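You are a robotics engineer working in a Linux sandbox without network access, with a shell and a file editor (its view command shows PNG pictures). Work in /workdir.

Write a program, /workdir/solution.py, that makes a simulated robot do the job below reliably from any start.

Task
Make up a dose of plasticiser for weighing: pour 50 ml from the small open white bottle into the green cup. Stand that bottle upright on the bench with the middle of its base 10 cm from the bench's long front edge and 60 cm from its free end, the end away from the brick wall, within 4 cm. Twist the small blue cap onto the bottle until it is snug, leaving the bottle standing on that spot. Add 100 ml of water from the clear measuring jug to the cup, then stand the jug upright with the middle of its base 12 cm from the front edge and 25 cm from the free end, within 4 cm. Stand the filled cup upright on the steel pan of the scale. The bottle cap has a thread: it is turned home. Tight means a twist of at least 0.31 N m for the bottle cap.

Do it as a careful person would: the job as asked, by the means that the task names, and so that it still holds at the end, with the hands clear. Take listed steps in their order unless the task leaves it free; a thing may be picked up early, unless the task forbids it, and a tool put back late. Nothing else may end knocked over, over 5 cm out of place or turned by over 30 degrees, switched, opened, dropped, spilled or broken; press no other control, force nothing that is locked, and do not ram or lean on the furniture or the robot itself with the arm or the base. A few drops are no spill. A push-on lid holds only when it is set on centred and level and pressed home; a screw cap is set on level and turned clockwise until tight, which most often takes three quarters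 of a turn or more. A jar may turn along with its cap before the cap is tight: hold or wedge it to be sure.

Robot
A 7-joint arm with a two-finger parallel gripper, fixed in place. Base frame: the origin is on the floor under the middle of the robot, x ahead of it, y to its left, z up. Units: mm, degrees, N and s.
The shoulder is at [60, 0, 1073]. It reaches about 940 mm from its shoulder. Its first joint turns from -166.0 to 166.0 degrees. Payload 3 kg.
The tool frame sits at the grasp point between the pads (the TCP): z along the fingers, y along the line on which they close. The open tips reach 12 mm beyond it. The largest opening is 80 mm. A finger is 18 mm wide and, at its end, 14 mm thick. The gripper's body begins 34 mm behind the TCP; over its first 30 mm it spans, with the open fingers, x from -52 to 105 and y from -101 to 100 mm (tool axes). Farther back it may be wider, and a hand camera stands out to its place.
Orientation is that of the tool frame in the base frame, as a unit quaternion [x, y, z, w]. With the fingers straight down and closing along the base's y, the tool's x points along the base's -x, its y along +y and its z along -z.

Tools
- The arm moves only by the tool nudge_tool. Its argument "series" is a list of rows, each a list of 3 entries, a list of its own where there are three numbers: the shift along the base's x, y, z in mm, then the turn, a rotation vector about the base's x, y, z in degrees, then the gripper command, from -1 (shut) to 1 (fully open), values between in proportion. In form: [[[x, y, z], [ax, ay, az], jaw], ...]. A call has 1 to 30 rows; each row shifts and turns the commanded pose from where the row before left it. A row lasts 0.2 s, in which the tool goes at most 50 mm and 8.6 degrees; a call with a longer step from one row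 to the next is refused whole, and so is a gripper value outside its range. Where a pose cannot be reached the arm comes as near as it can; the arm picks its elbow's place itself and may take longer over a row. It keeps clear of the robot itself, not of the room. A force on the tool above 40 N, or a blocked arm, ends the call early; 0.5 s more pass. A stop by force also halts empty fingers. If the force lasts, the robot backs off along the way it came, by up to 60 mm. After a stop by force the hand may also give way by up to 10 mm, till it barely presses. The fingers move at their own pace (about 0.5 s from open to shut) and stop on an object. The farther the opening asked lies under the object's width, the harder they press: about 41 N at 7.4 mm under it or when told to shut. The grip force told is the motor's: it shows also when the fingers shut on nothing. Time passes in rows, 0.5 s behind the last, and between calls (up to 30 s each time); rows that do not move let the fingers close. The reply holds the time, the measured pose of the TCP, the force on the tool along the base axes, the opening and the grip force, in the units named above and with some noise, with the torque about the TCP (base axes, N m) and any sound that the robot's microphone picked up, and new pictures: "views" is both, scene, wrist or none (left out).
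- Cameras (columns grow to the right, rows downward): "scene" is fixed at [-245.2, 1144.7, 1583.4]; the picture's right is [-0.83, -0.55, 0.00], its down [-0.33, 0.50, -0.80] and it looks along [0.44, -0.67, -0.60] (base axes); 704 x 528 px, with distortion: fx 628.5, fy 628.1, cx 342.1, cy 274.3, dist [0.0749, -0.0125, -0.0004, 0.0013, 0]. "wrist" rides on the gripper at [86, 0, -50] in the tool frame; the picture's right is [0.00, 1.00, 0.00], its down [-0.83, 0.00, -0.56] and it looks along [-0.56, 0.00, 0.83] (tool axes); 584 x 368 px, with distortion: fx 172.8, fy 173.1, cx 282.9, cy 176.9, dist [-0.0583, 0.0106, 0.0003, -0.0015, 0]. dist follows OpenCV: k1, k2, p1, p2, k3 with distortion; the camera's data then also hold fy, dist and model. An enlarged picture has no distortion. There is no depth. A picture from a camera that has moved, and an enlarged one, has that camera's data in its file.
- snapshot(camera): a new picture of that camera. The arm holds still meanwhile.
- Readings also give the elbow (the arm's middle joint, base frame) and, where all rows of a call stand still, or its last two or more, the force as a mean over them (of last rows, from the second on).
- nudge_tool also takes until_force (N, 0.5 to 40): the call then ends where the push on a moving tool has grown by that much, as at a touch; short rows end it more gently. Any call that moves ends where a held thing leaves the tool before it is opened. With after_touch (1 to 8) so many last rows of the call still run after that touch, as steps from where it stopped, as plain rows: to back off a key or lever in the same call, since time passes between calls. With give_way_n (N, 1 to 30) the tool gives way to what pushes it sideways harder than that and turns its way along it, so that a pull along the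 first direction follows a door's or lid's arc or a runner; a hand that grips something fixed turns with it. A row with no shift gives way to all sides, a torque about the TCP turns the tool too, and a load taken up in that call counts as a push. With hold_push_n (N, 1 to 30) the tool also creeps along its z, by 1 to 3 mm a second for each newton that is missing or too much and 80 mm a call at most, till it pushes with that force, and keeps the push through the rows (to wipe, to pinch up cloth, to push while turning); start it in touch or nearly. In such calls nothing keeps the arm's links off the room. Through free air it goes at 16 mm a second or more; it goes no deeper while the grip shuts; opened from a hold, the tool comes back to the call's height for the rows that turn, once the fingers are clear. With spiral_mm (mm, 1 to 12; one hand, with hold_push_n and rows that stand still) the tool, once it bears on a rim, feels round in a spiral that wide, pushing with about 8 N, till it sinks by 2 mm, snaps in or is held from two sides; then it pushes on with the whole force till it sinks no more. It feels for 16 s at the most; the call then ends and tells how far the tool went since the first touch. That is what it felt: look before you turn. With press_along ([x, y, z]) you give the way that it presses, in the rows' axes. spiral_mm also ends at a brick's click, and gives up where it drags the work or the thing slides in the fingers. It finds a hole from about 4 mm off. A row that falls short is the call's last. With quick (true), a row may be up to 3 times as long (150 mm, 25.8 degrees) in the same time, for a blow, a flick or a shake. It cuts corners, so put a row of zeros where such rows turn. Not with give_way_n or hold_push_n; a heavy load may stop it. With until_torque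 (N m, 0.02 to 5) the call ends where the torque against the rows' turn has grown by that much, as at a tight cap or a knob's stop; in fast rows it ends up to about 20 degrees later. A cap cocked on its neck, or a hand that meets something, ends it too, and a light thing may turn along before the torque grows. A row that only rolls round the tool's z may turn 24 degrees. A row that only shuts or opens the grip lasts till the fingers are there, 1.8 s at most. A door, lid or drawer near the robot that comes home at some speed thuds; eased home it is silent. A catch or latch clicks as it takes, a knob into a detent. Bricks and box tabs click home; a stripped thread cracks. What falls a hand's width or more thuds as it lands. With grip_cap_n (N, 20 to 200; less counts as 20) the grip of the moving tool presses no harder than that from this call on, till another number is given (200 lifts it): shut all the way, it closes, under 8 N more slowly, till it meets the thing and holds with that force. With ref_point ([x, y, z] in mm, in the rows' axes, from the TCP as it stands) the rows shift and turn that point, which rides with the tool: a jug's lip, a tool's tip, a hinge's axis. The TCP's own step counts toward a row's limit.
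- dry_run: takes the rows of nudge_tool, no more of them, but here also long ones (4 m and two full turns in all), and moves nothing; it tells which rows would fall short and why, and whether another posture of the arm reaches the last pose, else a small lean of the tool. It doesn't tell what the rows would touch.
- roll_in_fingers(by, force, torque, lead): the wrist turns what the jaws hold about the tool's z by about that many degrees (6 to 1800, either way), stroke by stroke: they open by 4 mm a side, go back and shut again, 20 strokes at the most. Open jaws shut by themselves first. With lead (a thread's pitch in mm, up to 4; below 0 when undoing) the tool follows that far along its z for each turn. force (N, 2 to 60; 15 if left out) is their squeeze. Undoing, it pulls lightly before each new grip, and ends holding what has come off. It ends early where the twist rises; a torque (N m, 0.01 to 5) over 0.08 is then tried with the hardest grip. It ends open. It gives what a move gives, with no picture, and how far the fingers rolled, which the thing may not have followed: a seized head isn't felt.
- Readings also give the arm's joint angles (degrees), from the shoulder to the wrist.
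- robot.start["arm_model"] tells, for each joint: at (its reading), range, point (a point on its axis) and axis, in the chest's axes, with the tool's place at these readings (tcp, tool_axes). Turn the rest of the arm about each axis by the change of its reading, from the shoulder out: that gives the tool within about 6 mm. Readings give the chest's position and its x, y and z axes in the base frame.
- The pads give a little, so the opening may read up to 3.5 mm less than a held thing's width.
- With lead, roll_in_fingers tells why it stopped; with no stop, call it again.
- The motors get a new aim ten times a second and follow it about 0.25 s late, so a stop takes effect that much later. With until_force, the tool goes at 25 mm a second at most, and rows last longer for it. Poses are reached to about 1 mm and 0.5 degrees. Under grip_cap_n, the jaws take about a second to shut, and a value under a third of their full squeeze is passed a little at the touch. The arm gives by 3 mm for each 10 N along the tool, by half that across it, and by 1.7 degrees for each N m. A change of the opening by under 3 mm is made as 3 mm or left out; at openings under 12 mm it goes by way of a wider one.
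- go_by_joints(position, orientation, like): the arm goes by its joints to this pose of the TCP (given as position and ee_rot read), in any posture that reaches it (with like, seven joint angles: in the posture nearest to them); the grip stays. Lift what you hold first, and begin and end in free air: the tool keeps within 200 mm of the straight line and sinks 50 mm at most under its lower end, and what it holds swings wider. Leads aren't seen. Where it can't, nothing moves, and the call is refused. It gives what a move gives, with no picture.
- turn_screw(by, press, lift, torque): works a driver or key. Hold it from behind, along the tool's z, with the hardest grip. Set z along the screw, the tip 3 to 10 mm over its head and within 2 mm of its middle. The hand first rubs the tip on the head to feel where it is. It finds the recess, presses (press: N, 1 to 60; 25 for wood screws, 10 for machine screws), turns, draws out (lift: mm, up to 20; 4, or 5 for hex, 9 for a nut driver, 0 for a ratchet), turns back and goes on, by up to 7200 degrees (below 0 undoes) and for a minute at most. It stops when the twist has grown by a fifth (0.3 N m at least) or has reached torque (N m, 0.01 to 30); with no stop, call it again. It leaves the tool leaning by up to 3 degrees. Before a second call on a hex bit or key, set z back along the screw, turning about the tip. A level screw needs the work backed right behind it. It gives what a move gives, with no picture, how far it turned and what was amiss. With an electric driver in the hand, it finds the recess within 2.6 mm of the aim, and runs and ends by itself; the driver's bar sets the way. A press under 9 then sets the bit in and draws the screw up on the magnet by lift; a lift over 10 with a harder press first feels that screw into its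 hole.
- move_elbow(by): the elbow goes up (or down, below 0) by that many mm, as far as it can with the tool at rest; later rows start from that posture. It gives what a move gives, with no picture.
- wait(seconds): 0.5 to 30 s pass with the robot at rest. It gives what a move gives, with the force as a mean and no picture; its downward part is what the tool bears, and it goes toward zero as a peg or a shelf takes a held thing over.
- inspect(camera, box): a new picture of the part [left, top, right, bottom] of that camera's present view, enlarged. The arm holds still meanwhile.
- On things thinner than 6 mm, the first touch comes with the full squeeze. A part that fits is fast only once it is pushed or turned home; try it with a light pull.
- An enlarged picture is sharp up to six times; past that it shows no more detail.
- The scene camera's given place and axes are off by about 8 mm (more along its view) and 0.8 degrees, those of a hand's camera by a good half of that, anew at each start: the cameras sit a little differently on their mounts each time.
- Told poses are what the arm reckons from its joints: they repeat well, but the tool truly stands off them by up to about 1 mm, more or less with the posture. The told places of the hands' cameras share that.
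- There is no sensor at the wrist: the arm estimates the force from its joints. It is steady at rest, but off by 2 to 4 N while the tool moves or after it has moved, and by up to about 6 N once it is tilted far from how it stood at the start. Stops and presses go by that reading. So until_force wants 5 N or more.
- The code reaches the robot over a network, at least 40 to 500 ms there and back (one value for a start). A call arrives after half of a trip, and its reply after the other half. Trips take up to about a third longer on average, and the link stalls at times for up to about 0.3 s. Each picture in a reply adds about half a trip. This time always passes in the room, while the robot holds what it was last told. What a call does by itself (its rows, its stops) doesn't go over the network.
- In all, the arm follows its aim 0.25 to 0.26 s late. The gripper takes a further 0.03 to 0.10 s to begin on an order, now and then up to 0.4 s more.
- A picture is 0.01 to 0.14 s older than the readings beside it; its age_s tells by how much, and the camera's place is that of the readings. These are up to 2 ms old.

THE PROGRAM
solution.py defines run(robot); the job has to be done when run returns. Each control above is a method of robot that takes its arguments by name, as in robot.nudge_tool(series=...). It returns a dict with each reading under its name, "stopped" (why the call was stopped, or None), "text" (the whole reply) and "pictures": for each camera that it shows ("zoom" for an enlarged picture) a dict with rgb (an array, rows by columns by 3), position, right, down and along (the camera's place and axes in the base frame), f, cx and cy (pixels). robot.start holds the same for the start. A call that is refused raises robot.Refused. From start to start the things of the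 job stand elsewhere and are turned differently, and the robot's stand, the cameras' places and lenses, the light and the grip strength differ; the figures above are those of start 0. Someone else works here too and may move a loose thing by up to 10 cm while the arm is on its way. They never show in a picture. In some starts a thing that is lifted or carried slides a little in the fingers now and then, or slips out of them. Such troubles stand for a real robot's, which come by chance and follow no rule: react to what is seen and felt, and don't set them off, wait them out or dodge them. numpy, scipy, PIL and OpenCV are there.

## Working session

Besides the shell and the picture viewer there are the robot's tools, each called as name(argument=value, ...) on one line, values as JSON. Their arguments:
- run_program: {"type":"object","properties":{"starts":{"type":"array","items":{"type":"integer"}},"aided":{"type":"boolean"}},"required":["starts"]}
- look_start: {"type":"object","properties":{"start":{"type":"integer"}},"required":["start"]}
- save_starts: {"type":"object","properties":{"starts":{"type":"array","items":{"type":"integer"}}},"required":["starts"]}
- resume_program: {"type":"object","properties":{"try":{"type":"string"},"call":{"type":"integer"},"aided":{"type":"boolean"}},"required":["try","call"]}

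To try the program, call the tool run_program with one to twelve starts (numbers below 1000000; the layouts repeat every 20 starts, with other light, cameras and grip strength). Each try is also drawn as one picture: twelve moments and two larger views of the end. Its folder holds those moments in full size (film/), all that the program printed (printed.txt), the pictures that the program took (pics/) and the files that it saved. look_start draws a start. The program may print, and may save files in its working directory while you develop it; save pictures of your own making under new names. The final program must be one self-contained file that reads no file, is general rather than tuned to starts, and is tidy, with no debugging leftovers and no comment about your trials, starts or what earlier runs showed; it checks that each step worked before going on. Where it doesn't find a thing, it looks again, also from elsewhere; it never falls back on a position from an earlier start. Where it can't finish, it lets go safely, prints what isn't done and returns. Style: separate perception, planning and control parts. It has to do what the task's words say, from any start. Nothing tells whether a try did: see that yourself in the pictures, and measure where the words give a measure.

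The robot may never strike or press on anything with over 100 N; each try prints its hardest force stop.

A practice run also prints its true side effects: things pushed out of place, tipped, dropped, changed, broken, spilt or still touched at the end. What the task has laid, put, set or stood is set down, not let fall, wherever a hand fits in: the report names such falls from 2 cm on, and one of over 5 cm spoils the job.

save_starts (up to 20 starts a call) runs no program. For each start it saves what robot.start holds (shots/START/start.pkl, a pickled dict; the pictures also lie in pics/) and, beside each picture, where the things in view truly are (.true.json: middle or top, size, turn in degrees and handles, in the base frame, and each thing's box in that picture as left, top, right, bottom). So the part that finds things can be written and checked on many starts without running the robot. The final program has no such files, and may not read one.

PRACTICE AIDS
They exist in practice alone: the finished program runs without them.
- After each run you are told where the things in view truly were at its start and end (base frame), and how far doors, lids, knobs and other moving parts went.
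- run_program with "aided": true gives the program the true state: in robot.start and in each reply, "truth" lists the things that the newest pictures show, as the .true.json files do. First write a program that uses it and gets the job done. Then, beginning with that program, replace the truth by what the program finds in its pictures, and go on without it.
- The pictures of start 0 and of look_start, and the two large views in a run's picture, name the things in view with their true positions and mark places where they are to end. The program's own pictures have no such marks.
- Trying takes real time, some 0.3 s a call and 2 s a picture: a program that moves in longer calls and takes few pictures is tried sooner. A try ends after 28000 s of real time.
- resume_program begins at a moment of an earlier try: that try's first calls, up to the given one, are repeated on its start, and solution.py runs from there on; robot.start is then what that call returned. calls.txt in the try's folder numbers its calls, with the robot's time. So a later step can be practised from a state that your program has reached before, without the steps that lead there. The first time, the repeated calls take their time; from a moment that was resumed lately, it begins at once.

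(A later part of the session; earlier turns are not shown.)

```bash
cd /workdir; cat src/24_bench.py src/26_close.py src/30_plan.py
```

```text
# ---- finding the bench and the pan

def line_edge(channel, start, end, outward, full, signed=True):
    points = np.linspace(start, end, int(np.linalg.norm(np.subtract(end, start)) / 10.0) + 1)
    return Edge(channel, points, np.tile(outward, (len(points), 1)), full, signed=signed)


def front_edge(first, last):
    return line_edge("tan", [first, 0.0, 0.0], [last, 0.0, 0.0], [0.0, -1.0, 0.0], 0.15)


def find_front(view, cup):
    """The bench's front edge, between the robot and the cup: (bench with its corner abreast of the cup, support)."""
    edges = [front_edge(-300.0, 500.0)]

    def frames(tried):
        keys = np.zeros((len(tried), 5))
        keys[:, :3], keys[:, 3] = cup - tried[:, :1] * heading(tried[:, 1] + 90.0), tried[:, 1]
        return stance(keys)

    across = bearing(cup - ARM_FOOT) - 90.0
    tried = np.array(list(itertools.product(np.arange(30.0, 360.0, 6.0), across + np.arange(-84.0, 85.0, 2.0))))
    best = tried[np.argmax(support(view, edges, frames(tried), 12.0))]
    best, rating = best_of(lambda each: support(view, edges, frames(each), 5.0), best, [3.0, 0.7], 5)
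    return Bench(frames(best[None])[0, :3, 3], wrap(best[1])), rating


def find_corner(views, bench):
    """The bench with its corner moved along the front edge to the free end, and the support for that."""
    ends = [line_edge("tan", [0.0, 12.0, 0.0], [0.0, 330.0, 0.0], [-1.0, 0.0, 0.0], 0.15)]
    tried = np.arange(-900.0, -60.0, 2.0)
    frames = np.array([bench.frame @ pose([u, 0.0, 0.0]) for u in tried])
    ratings = sum(support(view, ends, frames, 7.0) + 0.3 * support(view, [front_edge(10.0, 150.0)], frames, 7.0)
                  - 0.3 * np.maximum(support(view, [front_edge(-150.0, -10.0)], frames, 7.0), 0.0) for view in views)
    ratings = np.convolve(ratings, np.ones(5) / 5.0, "same") / len(views)
    return Bench(frames[np.argmax(ratings), :3, 3], bench.yaw), float(ratings.max())


def find_pan(views, bench):
    """The middle of the scale's pan and the support for it."""
    wide, deep = PAN_SIZE[0] / 2, PAN_SIZE[1] / 2
    ahead, below = SCALE_FRONT[0], SCALE_FRONT[1] - (PAN_Z - BENCH_Z)
    edges = [line_edge("light", [-wide, y, 0.0], [wide, y, 0.0], [0.0, 1.0, 0.0], 0.25, signed=False) for y in (-deep, deep)]
    edges += [line_edge("tan", [x, -deep, 0.0], [x, deep / 2, 0.0], [-np.sign(x), 0.0, 0.0], 0.12) for x in (-wide, wide)]
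    edges.append(line_edge("tan", [-wide, -ahead, below], [wide, -ahead, below], [0.0, 1.0, 0.0], 0.12))

    def rate(tried, width):
        keys = np.column_stack([carried(bench.frame, np.column_stack([tried[:, :2], np.full(len(tried), PAN_Z - BENCH_Z)])),
                                bench.yaw + tried[:, 2], np.zeros(len(tried))])
        return sum(support(view, edges, stance(keys), width, 0.85) for view in views) / len(views)

    tried = np.array(list(itertools.product(np.arange(150.0, 650.0, 6.0), np.arange(420.0, 720.0, 6.0), [0.0])))
    starts = tried[np.argsort(-rate(tried, 6.0))[:12]]
    best, rating = max((best_of(lambda each: rate(each, 3.5), start, [3.0, 3.0, 1.5], 2, 2) for start in starts),
                       key=lambda found: found[1])
    return bench.point(best[0], best[1], PAN_Z - BENCH_Z), rating


def refit_bench(views, bench):
    """The bench's corner and yaw that fit its edges best in all these pictures."""
    edges = [line_edge("tan", [10.0, 0.0, 0.0], [900.0, 0.0, 0.0], [0.0, -1.0, 0.0], 0.5),
             line_edge("tan", [0.0, 10.0, 0.0], [0.0, 330.0, 0.0], [-1.0, 0.0, 0.0], 0.5)]

    def frames(tried):
        return np.array([bench.frame @ pose([u, v, 0.0], [0.0, 0.0, turn]) for u, v, turn in tried])

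    best, _ = best_of(lambda tried: sum(support(view, edges, frames(tried), 3.0, 1.0) for view in views),
                      np.zeros(3), [3.0, 3.0, 0.3], 6, 3)
    return Bench(frames([best])[0, :3, 3], bench.yaw + best[2])


# ---- close looks: what the hand holds, the bottle's mouth, the level in the cup

CUP_FLOOR = 4.35                    # the height from which the level counts
CUP_INNER = (36.8, 0.153)           # the inner radius there, and its growth with height


def mouth_edges():
    ring = circle(1.0, 72)
    return [Edge("light", (MOUTH_RADIUS - 1.0) * ring + HEIGHT["bottle"] * UP, -ring, 0.5)]


def fit_mouth(view, foot):
    """The bottle's foot as its mouth shows it, and the support for that."""
    key, rating = np.r_[foot, 0.0, 0.0], 0.0
    for width, step, count in ((1.2, 0.8, 7), (0.6, 0.25, 3)):
        key, rating = best_of(lambda keys: support(view, mouth_edges(), stance(keys), width),
                              key, [step, step, 0, 0, 0], count, 2)
    return key[:3], rating


def slid(slides, held):
    """Poses in the tool after slides on the pads: shifts along x, y and z and a turn about y."""
    slides = np.atleast_2d(slides)
    frames = np.tile(np.eye(4), (len(slides), 1, 1))
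    frames[:, :3, :3] = Rotation.from_rotvec(slides[:, 3:] * [0.0, 1.0, 0.0], degrees=True).as_matrix()
    frames[:, :3, 3] = slides[:, :3]
    return frames @ held


def fit_held(view, name, tool, held, last=None):
    """How a held thing has slid from a pose in the tool: (slide, support, gain in support over the last slide).

    With no last slide the thing has only just been gripped, and the fit is a fine one. Later it may have
    gone any way along the pads but in toward the palm.
    """
    fresh = last is None
    last = np.zeros(4) if fresh else last

    def rater(near, scale):
        contour = contour_of(name, eye_in(tool @ slid(near, held)[0], view), in_hand=True)
        return lambda tried: (support(view, [contour], tool @ slid(tried, held), scale, 0.3)
                              - 0.005 * np.linalg.norm((tried - last) * [1.0, 2.0, 1.0, 0.6], axis=1)
                              - 0.05 * np.maximum(-tried[:, 2] - (3.0 if fresh else 1.0), 0.0))

    found = [last]
    if not fresh:
        found.append(best_of(rater(last, 6.0), last + [0.0, 0.0, 8.0, 0.0], [2.5, 0.0, 2.0, 2.5], 5, 1)[0])
    for scale, steps in ((2.5, [1.0, 0.6 * fresh, 1.0, 0.8]), (1.2, [0.35, 0.3 * fresh, 0.35, 0.3])):
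        found = [best_of(rater(each, scale), each, steps, 2, 1)[0] for each in found]
    ratings = [float(rater(each, 1.2)(each[None])[0]) for each in found + [last]]
    best = int(np.argmax(ratings[:-1]))
    return found[best], ratings[best], ratings[best] - ratings[-1]


def cup_volume(level):
    depth = max(level - CUP_FLOOR, 0.0)
    low, high = CUP_INNER[0], CUP_INNER[0] + CUP_INNER[1] * depth
    return np.pi * depth * (low * low + low * high + high * high) / 3000.0


def steps_in(chart, places, span):
    """For each column of a chart, where its steepest rise lies, and whether that is a clear one."""
    rise = np.nan_to_num(chart[2 * span:] - chart[:-2 * span])
    near = np.abs(np.arange(len(rise))[:, None] - rise.argmax(0)) < 2 * span
    weights = np.maximum(rise - 0.6 * rise.max(0), 0.0) * near
    return places[span:-span] @ weights / np.maximum(weights.sum(0), 1e-9), rise.max(0) > 0.15


def true_to_rim(view, cup):
    """The cup's foot, set true to the far part of its rim; None if that doesn't show."""
    ways, offsets = heading(bearing(cup - view.eye) + np.arange(-75.0, 75.1, 2.5)), np.arange(-4.0, 4.0, 0.1)
    rim = cup + (OUTLINE["cup"][-1, 0] + offsets)[:, None, None] * ways + HEIGHT["cup"] * UP
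    offsets, clear = steps_in(-view.sample("green", rim), offsets, 8)
    if clear.mean() < 0.4:
        return None
    fit = least_squares(lambda shift: ways[clear, :2] @ shift - offsets[clear], np.zeros(2), loss="cauchy", f_scale=0.2)
    return cup + np.r_[fit.x, 0.0]


def read_level(view, cup):
    """How high the liquid stands on the cup's far wall; None if that doesn't show.

    The level is found where the green begins. A wet film greys the wall above it, so it is then
    measured as the step in brightness, in those columns where nothing is mirrored in the liquid.
    """
    cup = true_to_rim(view, cup)
    if cup is None:
        return None
    ways, heights = heading(bearing(cup - view.eye) + np.arange(-50.0, 50.1, 2.0)), np.arange(CUP_FLOOR - 6.0, 70.0, 0.1)
    wall = cup + (CUP_INNER[0] + CUP_INNER[1] * (heights - CUP_FLOOR))[:, None, None] * ways + heights[:, None, None] * UP
    wall = wall[:, np.isfinite(view.sample("green", wall)).all(0)]
    if wall.shape[1] < 0.4 * len(ways):
        return None
    levels, clear = steps_in(view.sample("green", wall), heights, 15)
    if clear.mean() < 0.4:
        return CUP_FLOOR
    rough = float(np.median(levels[clear]))
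    near = np.abs(heights - rough) < 4.5
    bright = np.exp(view.sample("light", wall[near]))
    bright /= bright[-1]
    dark = np.argsort(bright[heights[near] < rough - 1.0].max(0))[:len(ways) // 3]
    levels, clear = steps_in(bright[:, dark], heights[near], 8)
    return float(np.median(levels[clear])) if clear.mean() > 0.5 else rough


# ======================================================================================
# Planning
# ======================================================================================

LINKS = ((0, 333, 0), (0, 0, -90), (0, 316, 90), (82.5, 0, 90), (-82.5, 384, -90), (0, 0, 90), (88, 0, 90))
JOINT_SIGN = np.array([1, 1, 1, -1, 1, -1, 1.0])
JOINT_ZERO = np.radians([0, 0, 0, 0, 0, 180, 45])
JOINT_RANGE = np.radians([[-164, 164], [-99, 99], [-164, 164], [6, 174], [-164, 164], [-33, 179], [-209, 119]])
ARM_FOOT = np.array([60.0, 0.0, 740.0])
STAND_POLE = np.array([-160.0, 170.0])
WRIST_TO_TCP = pose([0, 0, 207], [0, 0, 135])
WRIST_CAMERA = pose([86, 0, -50], [0, -34.3, 0]) @ pose(turn=[0, 0, 90])

# Balls (x, y, z, radius) that cover the arm, by the frame that carries them; frame 7 is the tool.
ARM_BALLS = {
    2: [[0, 0, -90, 65], [82, 45, 0, 62]],
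    3: [[0, 0, 45, 62], [-82, 90, 0, 62]],
    4: [[0, 0, -220, 60], [0, 65, -140, 45], [0, 90, -70, 42], [0, 80, 0, 54], [0, 20, 0, 54]],
    5: [[0, 0, 0, 56], [88, 35, 0, 50], [88, -15, 0, 50]],
    6: [[0, 0, 75, 48], [45, 45, 82, 32]],
}
HAND_BALLS = np.array([[x, y, z, 22.0] for x in (-11, 11) for y in (-81, -40, 0, 40, 81) for z in (-55, -90)]
                      + [[86, 0, -55, 24], [52, 0, -78, 16], [-35, 0, -75, 20]], float)
FINGER_BALLS = np.array([[0, 7, 3, 10], [0, 10, -12, 11], [0, 15, -26, 13]], float)

GOOD_JOINT_MARGIN = 20.0
GOOD_CLEARANCE = 25.0
LEAST_SAFETY = 0.12


def chain(joints):
    """Frames of the seven links and the tool for a batch of postures: (n, 8, 4, 4)."""
    angles = np.atleast_2d(joints) * JOINT_SIGN + JOINT_ZERO
    frames = np.empty((len(angles), 8, 4, 4))
    frame = pose(ARM_FOOT)
    for index, (reach, rise, twist) in enumerate(LINKS):
        ct, st = np.cos(np.radians(twist)), np.sin(np.radians(twist))
        c, s = np.cos(angles[:, index]), np.sin(angles[:, index])
        link = np.zeros((len(angles), 4, 4))
        link[:, 0, 0], link[:, 0, 1], link[:, 0, 3] = c, -s, reach
        link[:, 1, 0], link[:, 1, 1], link[:, 1, 2], link[:, 1, 3] = s * ct, c * ct, -st, -st * rise
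        link[:, 2, 0], link[:, 2, 1], link[:, 2, 2], link[:, 2, 3] = s * st, c * st, ct, ct * rise
        link[:, 3, 3] = 1.0
        frame = frames[:, index] = frame @ link
    frames[:, 7] = frame @ WRIST_TO_TCP
    return frames


def step_toward(joints, targets, damping=1e-4):
    """One least-motion step of each posture toward its tool pose, and the miss before it."""
    frames = chain(joints)
    tool = frames[:, 7]
    axes = frames[:, :7, :3, 2] * JOINT_SIGN[:, None]
    levers = (tool[:, None, :3, 3] - frames[:, :7, :3, 3]) / 1000.0
    columns = np.concatenate([np.cross(axes, levers), axes], 2)
    miss = np.concatenate([(targets[..., :3, 3] - tool[:, :3, 3]) / 1000.0,
                           np.radians(turn_between(tool, targets))], 1)
    gram = np.swapaxes(columns, 1, 2) @ columns + damping * np.eye(6)
    step = (columns @ np.linalg.solve(gram, miss[..., None]))[..., 0]
    step *= np.minimum(1.0, 0.5 / (np.abs(step).max(1, keepdims=True) + 1e-9))
    return joints + step, np.linalg.norm(miss, axis=1)


def joint_margin(joints):
    return np.degrees(np.minimum(joints - JOINT_RANGE[:, 0], JOINT_RANGE[:, 1] - joints).min(-1))


def postures(targets):
    """Different elbow-up postures that reach these tool poses: (index of the pose, joints)."""
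    seeds = np.radians([[swing, 10, -swing, 110, roll, 70, 0] for swing in (-45, 0, 45) for roll in (-100, 0, 100)])
    index = np.repeat(np.arange(len(targets)), len(seeds))
    joints = np.tile(seeds, (len(targets), 1))
    offset = targets[index, :3, 3] - 207.0 * targets[index, :3, 2] - ARM_FOOT
    joints[:, 0] += np.arctan2(offset[:, 1], offset[:, 0])
    across = np.swapaxes(chain(joints)[:, 7, :3, :3], 1, 2) @ targets[index, :3, :3]
    joints[:, 6] += np.arctan2(across[:, 1, 0] - across[:, 0, 1], across[:, 0, 0] + across[:, 1, 1])
    for _ in range(25):
        joints, miss = step_toward(joints, targets[index], 1e-3)
    middle = JOINT_RANGE.mean(1)
    joints = middle + np.radians(wrap(np.degrees(joints - middle)))
    kept = []
    for i in np.flatnonzero((miss < 2e-3) & (joint_margin(joints) > 3.0) & (np.abs(joints[:, 2]) < 1.5)):
        if all(index[i] != index[k] or np.abs(joints[i] - joints[k]).max() > 0.4 for k in kept[-len(seeds):]):
            kept.append(i)
    return index[kept], joints[kept]


def body_balls(name):
    """Balls that cover a thing, in its own frame."""
    outline = OUTLINE[name]
    balls = []
    for height in np.linspace(12.0, max(HEIGHT[name] - 12.0, 12.0), max(1, int(HEIGHT[name] / 35))):
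        radius = np.interp(height, outline[:, 1], outline[:, 0])
        balls += [[x, y, height, 14.0] for x, y, _ in circle(radius - 12.0, 8)]
    if name == "jug":
        balls += [[-96.0, 0, height, 12.0] for height in (37, 70, 100, 128)] + [[JUG_SPOUT - 10, 0, 137, 11.0]]
    return np.array(balls)


class Planner:
    """Rates tool paths by how the arm would follow them, and finds safe ways through free air."""

    def __init__(self, scene):
        self.scene = scene

    def without(self, name):
        """A planner for when this thing has left its place."""
        scene = copy.copy(self.scene)
        scene.foot = {other: foot for other, foot in scene.foot.items() if other != name}
        return Planner(scene)

    def distance(self, points, ignore=()):
        """Distance of points from the furniture, the clutter and the job's things."""
        scene = self.scene
        result = np.hypot(*(points[..., :2] - STAND_POLE).T).T - 50.0
        if scene.bench is None:
            return np.minimum(result, points[..., 2] - BENCH_Z - 200.0)
        local = scene.bench.local(points)
        far = 1e4
        if scene.pan is None:
            boxes = [(-far, far, 250.0, far, 110.0), (-far, far, 450.0, far, 300.0), (-far, far, 640.0, far, 425.0)]
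        else:
            u, v, _ = scene.bench.local(scene.pan)
            boxes = [(-far, far, v - 300, far, 60.0),            # the row of bricks and tools
                     (u - 130, u + 45, v - 297, far, 86.0),      # the brush in that row
                     (u - 165, u + 165, v - 205, far, 106.0),    # the scale
                     (u + 175, far, v - 90, far, 300.0),         # the pump and the control box
                     (-far, u - 180, v + 60, far, 275.0),        # the spray bottle
                     (-far, far, v + 115, far, 425.0)]           # the scale's display
        boxes.append((-far, -300.0, -far, far, far))             # the rack beyond the free end
        if "bench" not in ignore:
            boxes.append((0.0, far, 0.0, far, 0.0))
        for u0, u1, v0, v1, top in boxes:
            du = np.maximum(np.maximum(u0 - local[..., 0], local[..., 0] - u1), 0.0)
            dv = np.maximum(np.maximum(v0 - local[..., 1], local[..., 1] - v1), 0.0)
            dz = np.maximum(local[..., 2] - top, 0.0)
            result = np.minimum(result, np.sqrt(du * du + dv * dv + dz * dz))
        for name, foot in scene.foot.items():
            if name in ignore:
                continue
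            posts = [(foot, OUTLINE[name], HEIGHT[name] + (6.0 if name == "bottle" else 0.0))]
            if name == "jug":
                spout = heading(scene.yaw[name])
                posts += [(foot - 92.0 * spout, np.array([[13.0, 0.0]]), JUG_HANDLE_Z[1]),
                          (foot + 50.0 * spout, np.array([[0.0, 110.0], [21.0, 145.0]]), HEIGHT[name])]
            for centre, outline, top in posts:
                offset = points - centre
                side = np.hypot(offset[..., 0], offset[..., 1]) - np.interp(offset[..., 2], outline[:, 1], outline[:, 0])
                result = np.minimum(result, np.hypot(np.maximum(side, 0.0), np.maximum(offset[..., 2] - top, 0.0)))
        return result

    def clearance(self, joints, opening, load=None, touching=()):
        """Least room round the arm, hand and load; fingers and load may touch what is named."""
        frames = chain(joints)

        def from_own_body(centres):
            offset = centres - ARM_FOOT
            return np.hypot(np.hypot(offset[..., 0], offset[..., 1]), np.maximum(offset[..., 2] - 350.0, 0.0)) - 115.0

        taken = tuple(name for name in touching if name != "bench" and load is None)
        fingers = FINGER_BALLS + [0.0, opening / 2, 0.0, 0.0]
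        groups = [(frame, balls, ()) for frame, balls in ARM_BALLS.items()]
        groups += [(7, HAND_BALLS, taken), (7, np.vstack([fingers, fingers * [1, -1, 1, 1]]), touching)]
        if load is not None:
            groups.append((7, load, touching))
        room = np.full(len(frames), np.inf)
        for frame, balls, ignore in groups:
            balls = np.asarray(balls, float)
            centres = placed(balls[:, :3], frames[:, frame])
            distance = self.distance(centres, ignore)
            if frame >= 5:
                distance = np.minimum(distance, from_own_body(centres))
            room = np.minimum(room, (distance - balls[:, 3]).min(1))
        return room

    def follow(self, joints, paths, opening, load=None, touching=()):
        """Let each posture follow its path (n, steps, 4, 4). Gives safety (1 is ample), end joints, travel."""
        joints = np.array(np.atleast_2d(joints))
        safety, travel = np.ones(len(joints)), np.zeros(len(joints))
        for step in range(paths.shape[1]):
            live = np.flatnonzero(safety > -1.0)
            if not len(live):
                break
            now = joints[live]
            for _ in range(3):
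                now, miss = step_toward(now, paths[live, step])
            stride = np.degrees(np.abs(now - joints[live]).max(1))
            safety[live] = np.min([safety[live], joint_margin(now) / GOOD_JOINT_MARGIN,
                                   (np.degrees(now[:, 3]) - 30.0) / GOOD_JOINT_MARGIN,
                                   self.clearance(now, opening, load, touching) / GOOD_CLEARANCE,
                                   (40.0 - stride) / 20.0, np.where(miss < 4e-3, 1.0, -2.0)], axis=0)
            joints[live] = now
            travel[live] += stride
        return safety, joints, travel

    def sweep(self, start, ends, opening, load=None):
        """Safety of straight moves in joint space from one posture to each of several."""
        ends = np.atleast_2d(ends)
        shares = np.linspace(0.0, 1.0, 25)[1:, None, None]
        way = (start + shares * (ends - start)).reshape(-1, 7)
        room = self.clearance(way, opening, load).reshape(len(shares), -1).min(0)
        return np.minimum(1.0, room / min(GOOD_CLEARANCE, max(self.clearance(start, opening, load)[0], 5.0)))

    def way(self, start, end, opening):
        """Postures to pass through from one posture to another, or None."""
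        if self.sweep(start, end, opening)[0] > 0.95:
            return [end]
        vias = np.array([(1 - share) * start + share * end for share in (0.25, 0.5, 0.75)
                         for _ in range(6)])
        vias[:, 1] -= np.radians(np.tile([10, 20, 30, 10, 20, 0], 3))
        vias[:, 3] -= np.radians(np.tile([10, 20, 30, 30, 45, 20], 3))
        safety = np.minimum(self.sweep(start, vias, opening), self.sweep(end, vias, opening))
        safety[joint_margin(vias) < 3.0] = -1.0
        best = int(np.argmax(safety))
        return [vias[best], end] if safety[best] > 0.6 else None

    def best_way(self, start, ends, merits, opening):
        """Which of these postures to take, by their merit and the way there: (index, way) or None."""
        costs = np.degrees(np.abs(ends - start) * [1, 1, 1, 1, 1, 1, 0.3]).max(1) / 600.0
        for index in np.argsort(costs - merits)[:8]:
            way = self.way(start, ends[index], opening) if merits[index] > LEAST_SAFETY else None
            if way is not None:
                return index, way
        return None

    def way_to_view(self, start, camera, target, opening, unlike=()):
        """A way to a posture with the hand's camera at one point and aimed at another, or None."""
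        yaws = np.arange(0.0, 360.0, 20.0)
        index, ends = postures(np.array([view_pose(camera, target, yaw) for yaw in yaws]))
        if not len(index):
            return None
        merits = np.min([np.ones(len(ends)), joint_margin(ends) / GOOD_JOINT_MARGIN,
                         self.clearance(ends, opening) / GOOD_CLEARANCE], axis=0)
        for yaw in unlike:
            merits *= 1.0 - 0.3 * np.cos(np.radians(yaws[index] - yaw) / 2) ** 4
        choice = self.best_way(start, ends, merits, opening)
        return choice and choice[1]


def view_pose(camera, target, yaw):
    """The tool's pose that aims the hand's camera at a target, the picture's down being toward yaw."""
    return aimed_pose(camera, target - camera, heading(yaw)) @ pose(turn=[0, 0, -90]) @ np.linalg.inv(WRIST_CAMERA)


def key_path(keys, held, step=35.0, turn=9.0):
    """Tool paths (n, steps, 4, 4) that take a held thing through key stances (n, keys, 5)."""
    keys = np.asarray(keys, float)
    pieces = []
    for index in range(keys.shape[1] - 1):
        change = keys[:, index + 1] - keys[:, index]
        count = max(np.linalg.norm(change[:, :3], axis=1).max() / step, np.abs(change[:, 3:]).max() / turn)
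        shares = np.linspace(0.0, 1.0, int(np.ceil(count + 1e-6)) + 1)[1:, None]
        pieces.append(keys[:, index, None] + shares * change[:, None])
    return stance(np.concatenate(pieces, 1)) @ np.linalg.inv(held)


def load_balls(name, held):
    balls = body_balls(name)
    return np.column_stack([carried(held, balls[:, :3]), balls[:, 3]])
```

```bash
cd /workdir; cat src/35_manoeuvre.py src/40_control.py
```

```text
# ---- grips, and the ways that the held things take

LIP = {"bottle": 16.0, "jug": JUG_SPOUT}
POUR_TILTS = {"bottle": (44.0, 96.0), "jug": (40.0, 80.0)}      # from where the lip is kept over the cup; the most
CARRY_HEIGHT = 115.0
GAUGE_HEIGHT = 330.0                # of the camera
YAW_STEP = 15.0

# A way to take a thing up: how good it is, the grip, the thing's yaw, the posture at the hover, where it is to go.
Plan = collections.namedtuple("Plan", "merit grip yaw hover goal")


class Grip:
    """A way to hold a thing: the tool's pose and its way in, both in the thing's frame."""

    def __init__(self, name, tool, way_in, opening, gap, gauges=()):
        self.name = name
        self.held = np.linalg.inv(tool)
        self.way_in = np.array(way_in, float)       # offsets from the grasp, the farthest first
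        self.opening = opening                      # on the way in
        self.gap = gap                              # least and most opening that means a hold
        self.gauges = gauges                        # (tilt, offset of the cup from the camera) with a free view

    def tool_at(self, key, offset=(0.0, 0.0, 0.0)):
        return stance(key) @ pose(offset) @ np.linalg.inv(self.held)

    def entry(self, keys, step=30.0):
        """Tool paths from the hover to the grasp for things at these stances."""
        corners = np.vstack([self.way_in, np.zeros(3)])
        offsets = [corners[:1]] + [np.linspace(a, b, int(np.linalg.norm(b - a) / step) + 2)[1:]
                                   for a, b in zip(corners, corners[1:])]
        return np.stack([self.tool_at(keys, offset) for offset in np.vstack(offsets)], -3)

    def rate(self, planner, joints, keys, touching=()):
        """How the arm would follow as it carries the thing through key stances."""
        return planner.without(self.name).follow(joints, key_path(keys, self.held), np.mean(self.gap),
                                                 load_balls(self.name, self.held), touching)


def bottle_grip():
    """Round the body, from the side; the bottle pours away from the hand."""
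    return Grip("bottle", aimed_pose([-6.0, 0.0, 80.0], [1.0, 0.0, -0.2126], UP), [[-70, 0, 120], [-70, 0, 0]],
                80.0, (62.0, 74.0), [(44.0, np.array([0.0, side * 190.0, 0.0])) for side in (-1, 1)])


def rim_grip(name, angle, side, slant=0.0, depth=18.0):
    """A pinch of the wall from above, at this angle round the rim, the hand slanted along the wall."""
    (low, _), (high, height) = OUTLINE[name]
    lean = (high - low) / height
    outward, along = heading(angle), side * heading(angle + 90.0)
    tool = aimed_pose((high - 1.0 - lean * depth) * outward + (height - depth) * UP, -UP - lean * outward, along)
    tool = tool @ pose(turn=[0.0, slant, 0.0])
    back = -tool[:3, 2]
    return Grip(name, tool, [100.0 * back + 30.0 * outward * (name == "cup"), 35.0 * back], 30.0, (0.6, 7.0),
                [(0.0, 145.0 * outward - 40.0 * along)])


def cap_grip():
    return Grip("cap", aimed_pose([0.0, 0.0, 13.5], -UP, heading(0.0)), [[0, 0, 90], [0, 0, 35]], 58.0, (33.0, 40.0))


def upright_key(foot, yaw, lift=0.0):
    return np.r_[foot + lift * UP, yaw, 0.0]


def merit_of(safety, travel):
    return safety - travel / 3000.0


def entries(planner, grip, keys, lift):
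    """Ways to take a thing up from these stances: (index of the stance, hover posture, safety, lifted posture)."""
    keys = np.array(keys)
    paths = grip.entry(keys)
    index, hover = postures(paths[:, 0])
    if not len(index):
        return index, hover, np.zeros(0), hover
    safety, joints, _ = planner.follow(hover, paths[index], grip.opening, touching=(grip.name, "bench"))
    lifts = np.stack([keys[index], keys[index] + [0.0, 0.0, lift, 0.0, 0.0]], 1)
    lift_safety, joints, _ = planner.follow(joints, key_path(lifts, grip.held), grip.opening, touching=(grip.name, "bench"))
    return index, hover, np.minimum(safety, lift_safety), joints


def safest(safety, joints, keep):
    """Indices of the few safest postures."""
    order = np.argsort(-safety - joint_margin(joints) / 1000.0)[:keep]
    return order[safety[order] >= safety[order[0]] - 0.25]


def transfers(key, goal, yaw, height):
    """Key stances from where a thing is held to just over its goal: straight, coming down early, and bowed."""
    top = max(key[2], BENCH_Z + height)
    start, end, over = np.r_[key[:2], top, key[3:]], np.r_[goal[:2], top, yaw, 0.0], upright_key(goal, yaw, 30.0)
    middle = (start + end) / 2.0
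    bow = np.r_[130.0 * heading(bearing(middle[:3] - ARM_FOOT)), 0.0, 0.0]
    return [[key, start, np.r_[middle[:4], 0.0], end, over],
            [key, start, middle, np.r_[(middle[:3] + end[:3]) / 2.0, end[3:]], over],
            [key, start, middle + bow, end, over]]


def placings(planner, grip, joints, keys, goal, height):
    """For each posture and stance the best way to put the held thing down: (merits, key stances)."""
    turns = np.arange(-150.0, 151.0, YAW_STEP * 2)
    paths = np.array([path for key in keys for turn in turns for path in transfers(key, goal, key[3] + turn, height)])
    index = np.repeat(np.arange(len(keys)), len(paths) // len(keys))
    safety, joints, travel = grip.rate(planner, joints[index], paths)
    yaws = paths[:, -1, 3]
    stands = np.array([upright_key(goal, yaw) for yaw in yaws])
    leave = planner.without(grip.name).follow(joints, grip.entry(stands)[:, ::-1], grip.opening, touching=("bench",))[0]
    if grip.name == "jug":
        handles = goal - JUG_HANDLE[1] * heading(yaws) + 40.0 * UP
        leave = np.minimum(leave, planner.distance(handles, ("jug", "bench")) / 60.0)
    merit = merit_of(np.minimum(safety, leave), travel).reshape(len(keys), -1)
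    return merit.max(1), paths[np.arange(len(keys)) * merit.shape[1] + merit.argmax(1)]


# ---- pouring

def pour_key(name, cup, yaw, tilt):
    """The stance that holds the lip as low over the cup as the vessel's side allows."""
    height = HEIGHT[name]
    heights = np.linspace(0.0, height, 60)
    radii = np.interp(heights, OUTLINE[name][:, 1], OUTLINE[name][:, 0])
    radii = np.maximum(radii, LIP[name] - 0.6 * (height - heights))
    c, s = np.cos(np.radians(tilt)), np.sin(np.radians(tilt))
    ahead, above = radii * c + heights * s, heights * c - radii * s
    back = 12.0 + ahead[-1]
    outside = np.maximum(back - ahead - OUTLINE["cup"][-1, 0], 0.0)
    room = 26.0
    needed = HEIGHT["cup"] + np.sqrt(np.maximum(room ** 2 - outside ** 2, 0.0)) - above
    lift = max(needed[outside < room].max(), 38.0 - above.min())
    return np.r_[cup - back * heading(yaw) + lift * UP, yaw, tilt]


class Pouring:
    """The stances of a vessel that pours into the cup, and the search for good headings for them."""

    def __init__(self, planner, grip, goal):
        self.planner, self.grip, self.goal = planner, grip, goal
        self.low, self.high = POUR_TILTS[grip.name]

    @property
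    def cup(self):
        return self.planner.scene.foot["cup"]

    def gauge_key(self, yaw, side):
        """The stance from which the camera looks past the vessel into the cup."""
        tilt, offset = self.grip.gauges[side]
        key = np.array([0.0, 0.0, 0.0, yaw, tilt])
        camera = (self.grip.tool_at(key) @ WRIST_CAMERA)[:3, 3]
        key[:3] = self.cup + GAUGE_HEIGHT * UP - carried(pose(turn=[0, 0, yaw]), offset) - camera
        return key

    def to_gauge(self, key, yaw, side):
        gauge = self.gauge_key(yaw, side)
        return [key, np.r_[key[:2], max(key[2], gauge[2]), key[3:]], gauge]

    def tilting(self, yaw, start, end, count=None):
        tilts = np.linspace(start, end, count or int(abs(end - start) / 6.0) + 2)
        return [pour_key(self.grip.name, self.cup, yaw, tilt) for tilt in tilts]

    def dip(self, yaw, side, tilt):
        """From the gauging stance to pouring at this tilt."""
        gauge, keys = self.gauge_key(yaw, side), self.tilting(yaw, self.low, tilt)
        return [gauge, np.r_[keys[0][:2], max(gauge[2], keys[0][2]), keys[0][3:]]] + keys

    def headings(self, joints, keys, keep=12):
        """The best of all ways on from these postures and stances: (merit, which of them, yaw, side)."""
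        options = list(itertools.product(range(len(keys)), np.arange(-180.0, 181.0, YAW_STEP), range(len(self.grip.gauges))))
        options = [(i, keys[i, 3] + turn, side) for i, turn, side in options]
        safety, joints, travel = self.grip.rate(self.planner, joints[[i for i, _, _ in options]],
                                                [self.to_gauge(keys[i], yaw, side) for i, yaw, side in options])
        good = np.flatnonzero(safety >= min(safety.max(), LEAST_SAFETY))
        dip_safety, _, dip_travel = self.grip.rate(self.planner, joints[good],
                                                   [self.dip(*options[i][1:], self.high) for i in good], ("cup",))
        merit = merit_of(np.minimum(safety[good], dip_safety), travel[good] + dip_travel)
        best = np.argsort(-merit)[:keep]
        gauges = np.array([self.gauge_key(*options[i][1:]) for i in good[best]])
        merit = np.minimum(merit[best], 0.1 + placings(self.planner, self.grip, joints[good[best]], gauges,
                                                       self.goal, CARRY_HEIGHT)[0])
        return (merit.max(),) + options[good[best[np.argmax(merit)]]]

    def pickings(self, yaws):
        """The best way to pick the vessel up with one of these yaws: (merit, yaw, posture at the hover)."""
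        foot = self.planner.scene.foot[self.grip.name]
        index, hover, safety, joints = entries(self.planner, self.grip, [upright_key(foot, yaw) for yaw in yaws], CARRY_HEIGHT)
        if not len(index):
            return -np.inf, 0.0, None
        good = safest(safety, joints, 10)
        merit, which, _, _ = self.headings(joints[good], np.array([upright_key(foot, yaws[i], CARRY_HEIGHT) for i in index[good]]))
        return min(merit, safety[good[which]]), yaws[index[good[which]]], hover[good[which]]


def vessel_plans(planner, name, goal):
    """Ways to take up a vessel for pouring. The jug is pinched beside its handle, where it hangs steadiest."""
    if name == "bottle":
        grip = bottle_grip()
        merit, yaw, hover = Pouring(planner, grip, goal).pickings(np.arange(0.0, 360.0, YAW_STEP))
        return [Plan(merit, grip, yaw, hover, goal)]
    plans = []
    for liking, angle, slants in ((1.0, 153.0, (0.0,)), (0.9, 153.0, (15.0, -15.0)), (0.6, 125.0, (0.0, 15.0, -15.0))):
        for way_round, side, slant in itertools.product((1, -1), (1, -1), slants):
            grip = rim_grip(name, way_round * angle, side, slant, 16.0 if slant else 22.0)
            merit, yaw, hover = Pouring(planner, grip, goal).pickings([planner.scene.yaw[name]])
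            plans.append(Plan(liking * merit, grip, yaw, hover, goal))
        if max(plan.merit for plan in plans) > 0.55 * liking:
            break
    return plans


def capacity(name):
    """How much a vessel keeps at each tilt: (tilts, volumes)."""
    inner = INNER[name]
    x, z = np.meshgrid(np.arange(-60.0, 60.0, 0.25), np.arange(inner[0, 1], HEIGHT[name], 0.25))
    cells = 2.0 * np.sqrt(np.maximum(np.interp(z, inner[:, 1], inner[:, 0]) ** 2 - x * x, 0.0)) * 0.25 ** 2 / 1000.0
    tilts = np.arange(POUR_TILTS[name][0], POUR_TILTS[name][1] + 0.1, 2.0)
    return tilts, np.array([cells[(z - HEIGHT[name]) * np.cos(tilt) < (x - LIP[name] + 2.5) * np.sin(tilt)].sum()
                            for tilt in np.radians(tilts)])


def next_tilt(name, tilt, amount):
    """The tilt that pours this amount at the most from a vessel that has run dry at a given tilt."""
    tilts, volumes = capacity(name)
    return float(np.interp(amount - np.interp(tilt, tilts, volumes), -volumes, tilts))


# ---- the cup and the cap

CUP_CARRY_HEIGHT = 200.0
CAP_CARRY_HEIGHT = 210.0
STROKE = (-150.0, 65.0)             # the last joint's angles between which the cap is turned


def cup_plans(planner, goals):
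    """Ways to take up the cup for one of these goals, the first liked best."""
    foot, yaws = planner.scene.foot["cup"], np.arange(0.0, 360.0, 20.0)
    plans = []
    for slant, side in itertools.product((0.0, 20.0), (1, -1)):
        grip = rim_grip("cup", 0.0, side, slant)
        index, hover, safety, joints = entries(planner, grip, [upright_key(foot, yaw) for yaw in yaws], CUP_CARRY_HEIGHT)
        if not len(index):
            continue
        good = safest(safety, joints, 24)
        keys = np.array([upright_key(foot, yaws[i], CUP_CARRY_HEIGHT) for i in index[good]])
        for goal in goals:
            merit = np.minimum(safety[good], placings(planner, grip, joints[good], keys, goal, CUP_CARRY_HEIGHT)[0])
            best = good[np.argmax(merit)]
            liking = 1.0 - slant / 70.0 - np.linalg.norm(goal - goals[0]) / 200.0
            plans.append(Plan(merit.max() * liking, grip, yaws[index[best]], hover[best], goal))
            if merit.max() > 0.9:
                break
        if max(plan.merit for plan in plans) > 0.72:
            break
    return plans


def cap_plans(planner):
    """Ways to take up the cap that leave room for a second grip a quarter turn on."""
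    foot, yaws, grip = planner.scene.foot["cap"], np.arange(0.0, 360.0, YAW_STEP), cap_grip()
    index, hover, safety, joints = entries(planner, grip, [upright_key(foot, yaw) for yaw in yaws], 25.0)
    if not len(index):
        return []
    keys = [[upright_key(foot, yaws[i] + turn, lift) for turn, lift in ((0, 25), (90, 25), (90, 0), (90, 60))]
            for i in index]
    turn_safety, joints, _ = planner.follow(joints, key_path(keys, grip.held), grip.opening, touching=("cap", "bench"))
    merit = np.minimum(safety, turn_safety) - np.abs(np.degrees(joints[:, 6]) - np.mean(STROKE)) / 1000.0
    return [Plan(merit[i], grip, yaws[index[i]], hover[i], None) for i in np.argsort(-merit)[:4]]


def plans_over_cap(planner, foot):
    """Ways to grip the cap where it sits on the bottle, at the start of a stroke."""
    yaws, grip = np.arange(0.0, 360.0, YAW_STEP), cap_grip()
    index, hover, safety, joints = entries(planner.without("bottle"), grip, [upright_key(foot, yaw) for yaw in yaws], 1.0)
    merit = safety - np.abs(np.degrees(joints[:, 6]) - STROKE[0]) / 500.0
    return [Plan(merit[i], grip, yaws[index[i]], hover[i], None) for i in np.argsort(-merit)[:4]]


def room_at(planner, name, places):
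    """How much room a thing would have at each of these places."""
    balls = body_balls(name)[:8 * max(1, int(HEIGHT[name] / 35))]
    return (planner.distance(places[:, None] + balls[:, :3], (name, "bench")) - balls[:, 3]).min(1)


def free_spot(planner, name, spot, reach=21.0):
    """The place on the bench near a spot that leaves a thing room: (place, room)."""
    places = spot + np.vstack([np.zeros((1, 3))] + [circle(reach * share, 16) for share in (0.33, 0.67, 1.0)])
    room = np.minimum(room_at(planner, name, places), planner.scene.bench.local(places)[:, 1] - OUTLINE[name][0, 0] + 15.0)
    best = np.argmax(np.minimum(room, 35.0) - 10.0 * np.linalg.norm(places - spot, axis=1) / reach)
    return places[best], room[best]


def clear_place(planner):
    """A place for the cup between the two spots that is out of the way of both."""
    scene = planner.scene
    places = grid(scene.bench.frame, np.arange(330.0, 560.0, 10.0), np.arange(80.0, 200.0, 10.0)).reshape(-1, 3)
    room = room_at(planner, "cup", places)
    for name, spot in SPOTS.items():
        apart = np.linalg.norm(places - scene.bench.point(*spot), axis=1)
        room = np.minimum(room, apart - OUTLINE[name][:, 0].max() - OUTLINE["cup"][-1, 0])
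    return places[np.argmax(room)]


# ======================================================================================
# Control
# ======================================================================================

OPEN = 80.0
SHUT = 0.0


class Arm:
    """Moves the tool along paths and keeps track of the commanded pose."""

    def __init__(self, robot):
        self.robot = robot
        self.reading = robot.start
        self.aim = self.tool
        self.opening = robot.start["finger_gap"] if robot.start["gripper_force"] < 5.0 else SHUT

    @property
    def tool(self):
        return pose(self.reading["position"], Rotation.from_quat(self.reading["ee_rot"]).as_rotvec(degrees=True))

    @property
    def joints(self):
        return np.radians(self.reading["joint angles"])

    @property
    def gap(self):
        return self.reading["finger_gap"]

    @property
    def push(self):
        """How hard the tool presses down."""
        return self.reading["force"][2]

    def call(self, control, **arguments):
        try:
            self.reading = getattr(self.robot, control)(**arguments)
        except self.robot.Refused as refusal:
            raise Trouble(f"a move was refused ({refusal})") from refusal

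    def send(self, poses, **options):
        """One row for each pose. Gives why the call ended early, or None."""
        jaw = float(np.clip(self.opening / 40.0 - 1.0, -1.0, 1.0))
        before = np.concatenate([self.aim[None], poses[:-1]])
        shifts, turns = poses[:, :3, 3] - before[:, :3, 3], turn_between(before, poses)
        rows = [[shift.round(3).tolist(), turn.round(3).tolist(), jaw] for shift, turn in zip(shifts, turns)]
        self.call("nudge_tool", series=rows, **options)
        cut = self.reading["stopped"] or ("out of reach" if "out of reach" in self.reading["text"] else None)
        self.aim = self.tool if cut else poses[-1].copy()
        return cut

    def glide(self, path, speed=150.0, turn_speed=30.0):
        """Follow a path with a soft start and stop."""
        path = np.concatenate([self.aim[None], np.reshape(path, (-1, 4, 4))])
        spans = np.maximum(np.linalg.norm(np.diff(path[:, :3, 3], axis=0), axis=1) / speed,
                           np.linalg.norm(turn_between(path[:-1], path[1:]), axis=1) / turn_speed)
        clock = np.concatenate([[0.0], np.cumsum(spans + 1e-6)])
        calls = int(np.ceil(clock[-1] / 5.4))
        count = int(np.ceil(clock[-1] / calls / 0.2)) + (2 if clock[-1] > 0.3 else 0)
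        weights = np.minimum(1.0, np.minimum(np.arange(1, count + 1), np.arange(count, 0, -1)) / 3.0)
        for call in range(calls):
            times = (call + np.cumsum(weights) / weights.sum()) * clock[-1] / calls
            place = np.interp(times, clock, np.arange(len(path)))
            piece = np.minimum(place.astype(int), len(path) - 2)
            cut = self.send(blend(path[piece], path[piece + 1], place - piece))
            if cut:
                raise Trouble(f"a move was cut short ({cut})")

    def shift(self, offset, speed=100.0):
        self.glide(pose(offset) @ self.aim, speed)

    def press(self, offset, force=6.0, step=2.0):
        """Creep along an offset until the tool meets something; tells whether it did."""
        count = int(np.clip(np.ceil(np.linalg.norm(offset) / step), 1, 30))
        path = blend(self.aim, pose(offset) @ self.aim, np.arange(1, count + 1) / count)
        return self.send(path, until_force=force) is not None

    def bear_down(self, force, slack=2.0):
        """Press down with this force, giving way to the side; tells whether the tool does."""
        for _ in range(10):
            if abs(force - self.push) < slack:
                return True
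            aside = np.r_[self.reading["force"][:2], 0.0]
            step = 0.15 * aside * (np.linalg.norm(aside) > 2.5) - np.clip(0.37 * (force - self.push), -12.0, 7.0) * UP
            if self.send(np.stack([pose(step) @ self.aim] * 5)):
                break
        return False

    def twist(self, angle, drop=0.0, step=8.0):
        """Turn the tool clockwise about the vertical while it sinks. Gives why that ended early, or None."""
        count = int(np.ceil(abs(angle) / step))
        centre = self.aim[:3, 3]
        return self.send(np.array([pose(centre - share * drop * UP, -share * angle * UP) @ pose(-centre) @ self.aim
                                   for share in np.arange(1, count + 1) / count]))

    def grip(self, opening):
        self.opening = opening
        self.send(np.stack([self.aim] * 2))

    def swing(self, way):
        """Go by the joints through these postures, in hops short enough to stay on the planned way."""
        for end in way:
            start = self.joints
            hops = int(np.ceil(np.abs(end - start).max() / np.radians(70.0) + 1e-6))
            for hop in range(1, hops + 1):
                joints = start + (end - start) * hop / hops
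                target = chain(joints)[0, 7]
                self.call("go_by_joints", position=target[:3, 3].tolist(), like=np.degrees(joints).tolist(),
                          orientation=Rotation.from_matrix(target[:3, :3]).as_quat().tolist())
                self.aim = self.tool
                if self.reading["stopped"]:
                    raise Trouble(f"a move was cut short ({self.reading['stopped']})")

    def rest(self, seconds):
        self.call("wait", seconds=float(seconds))
```

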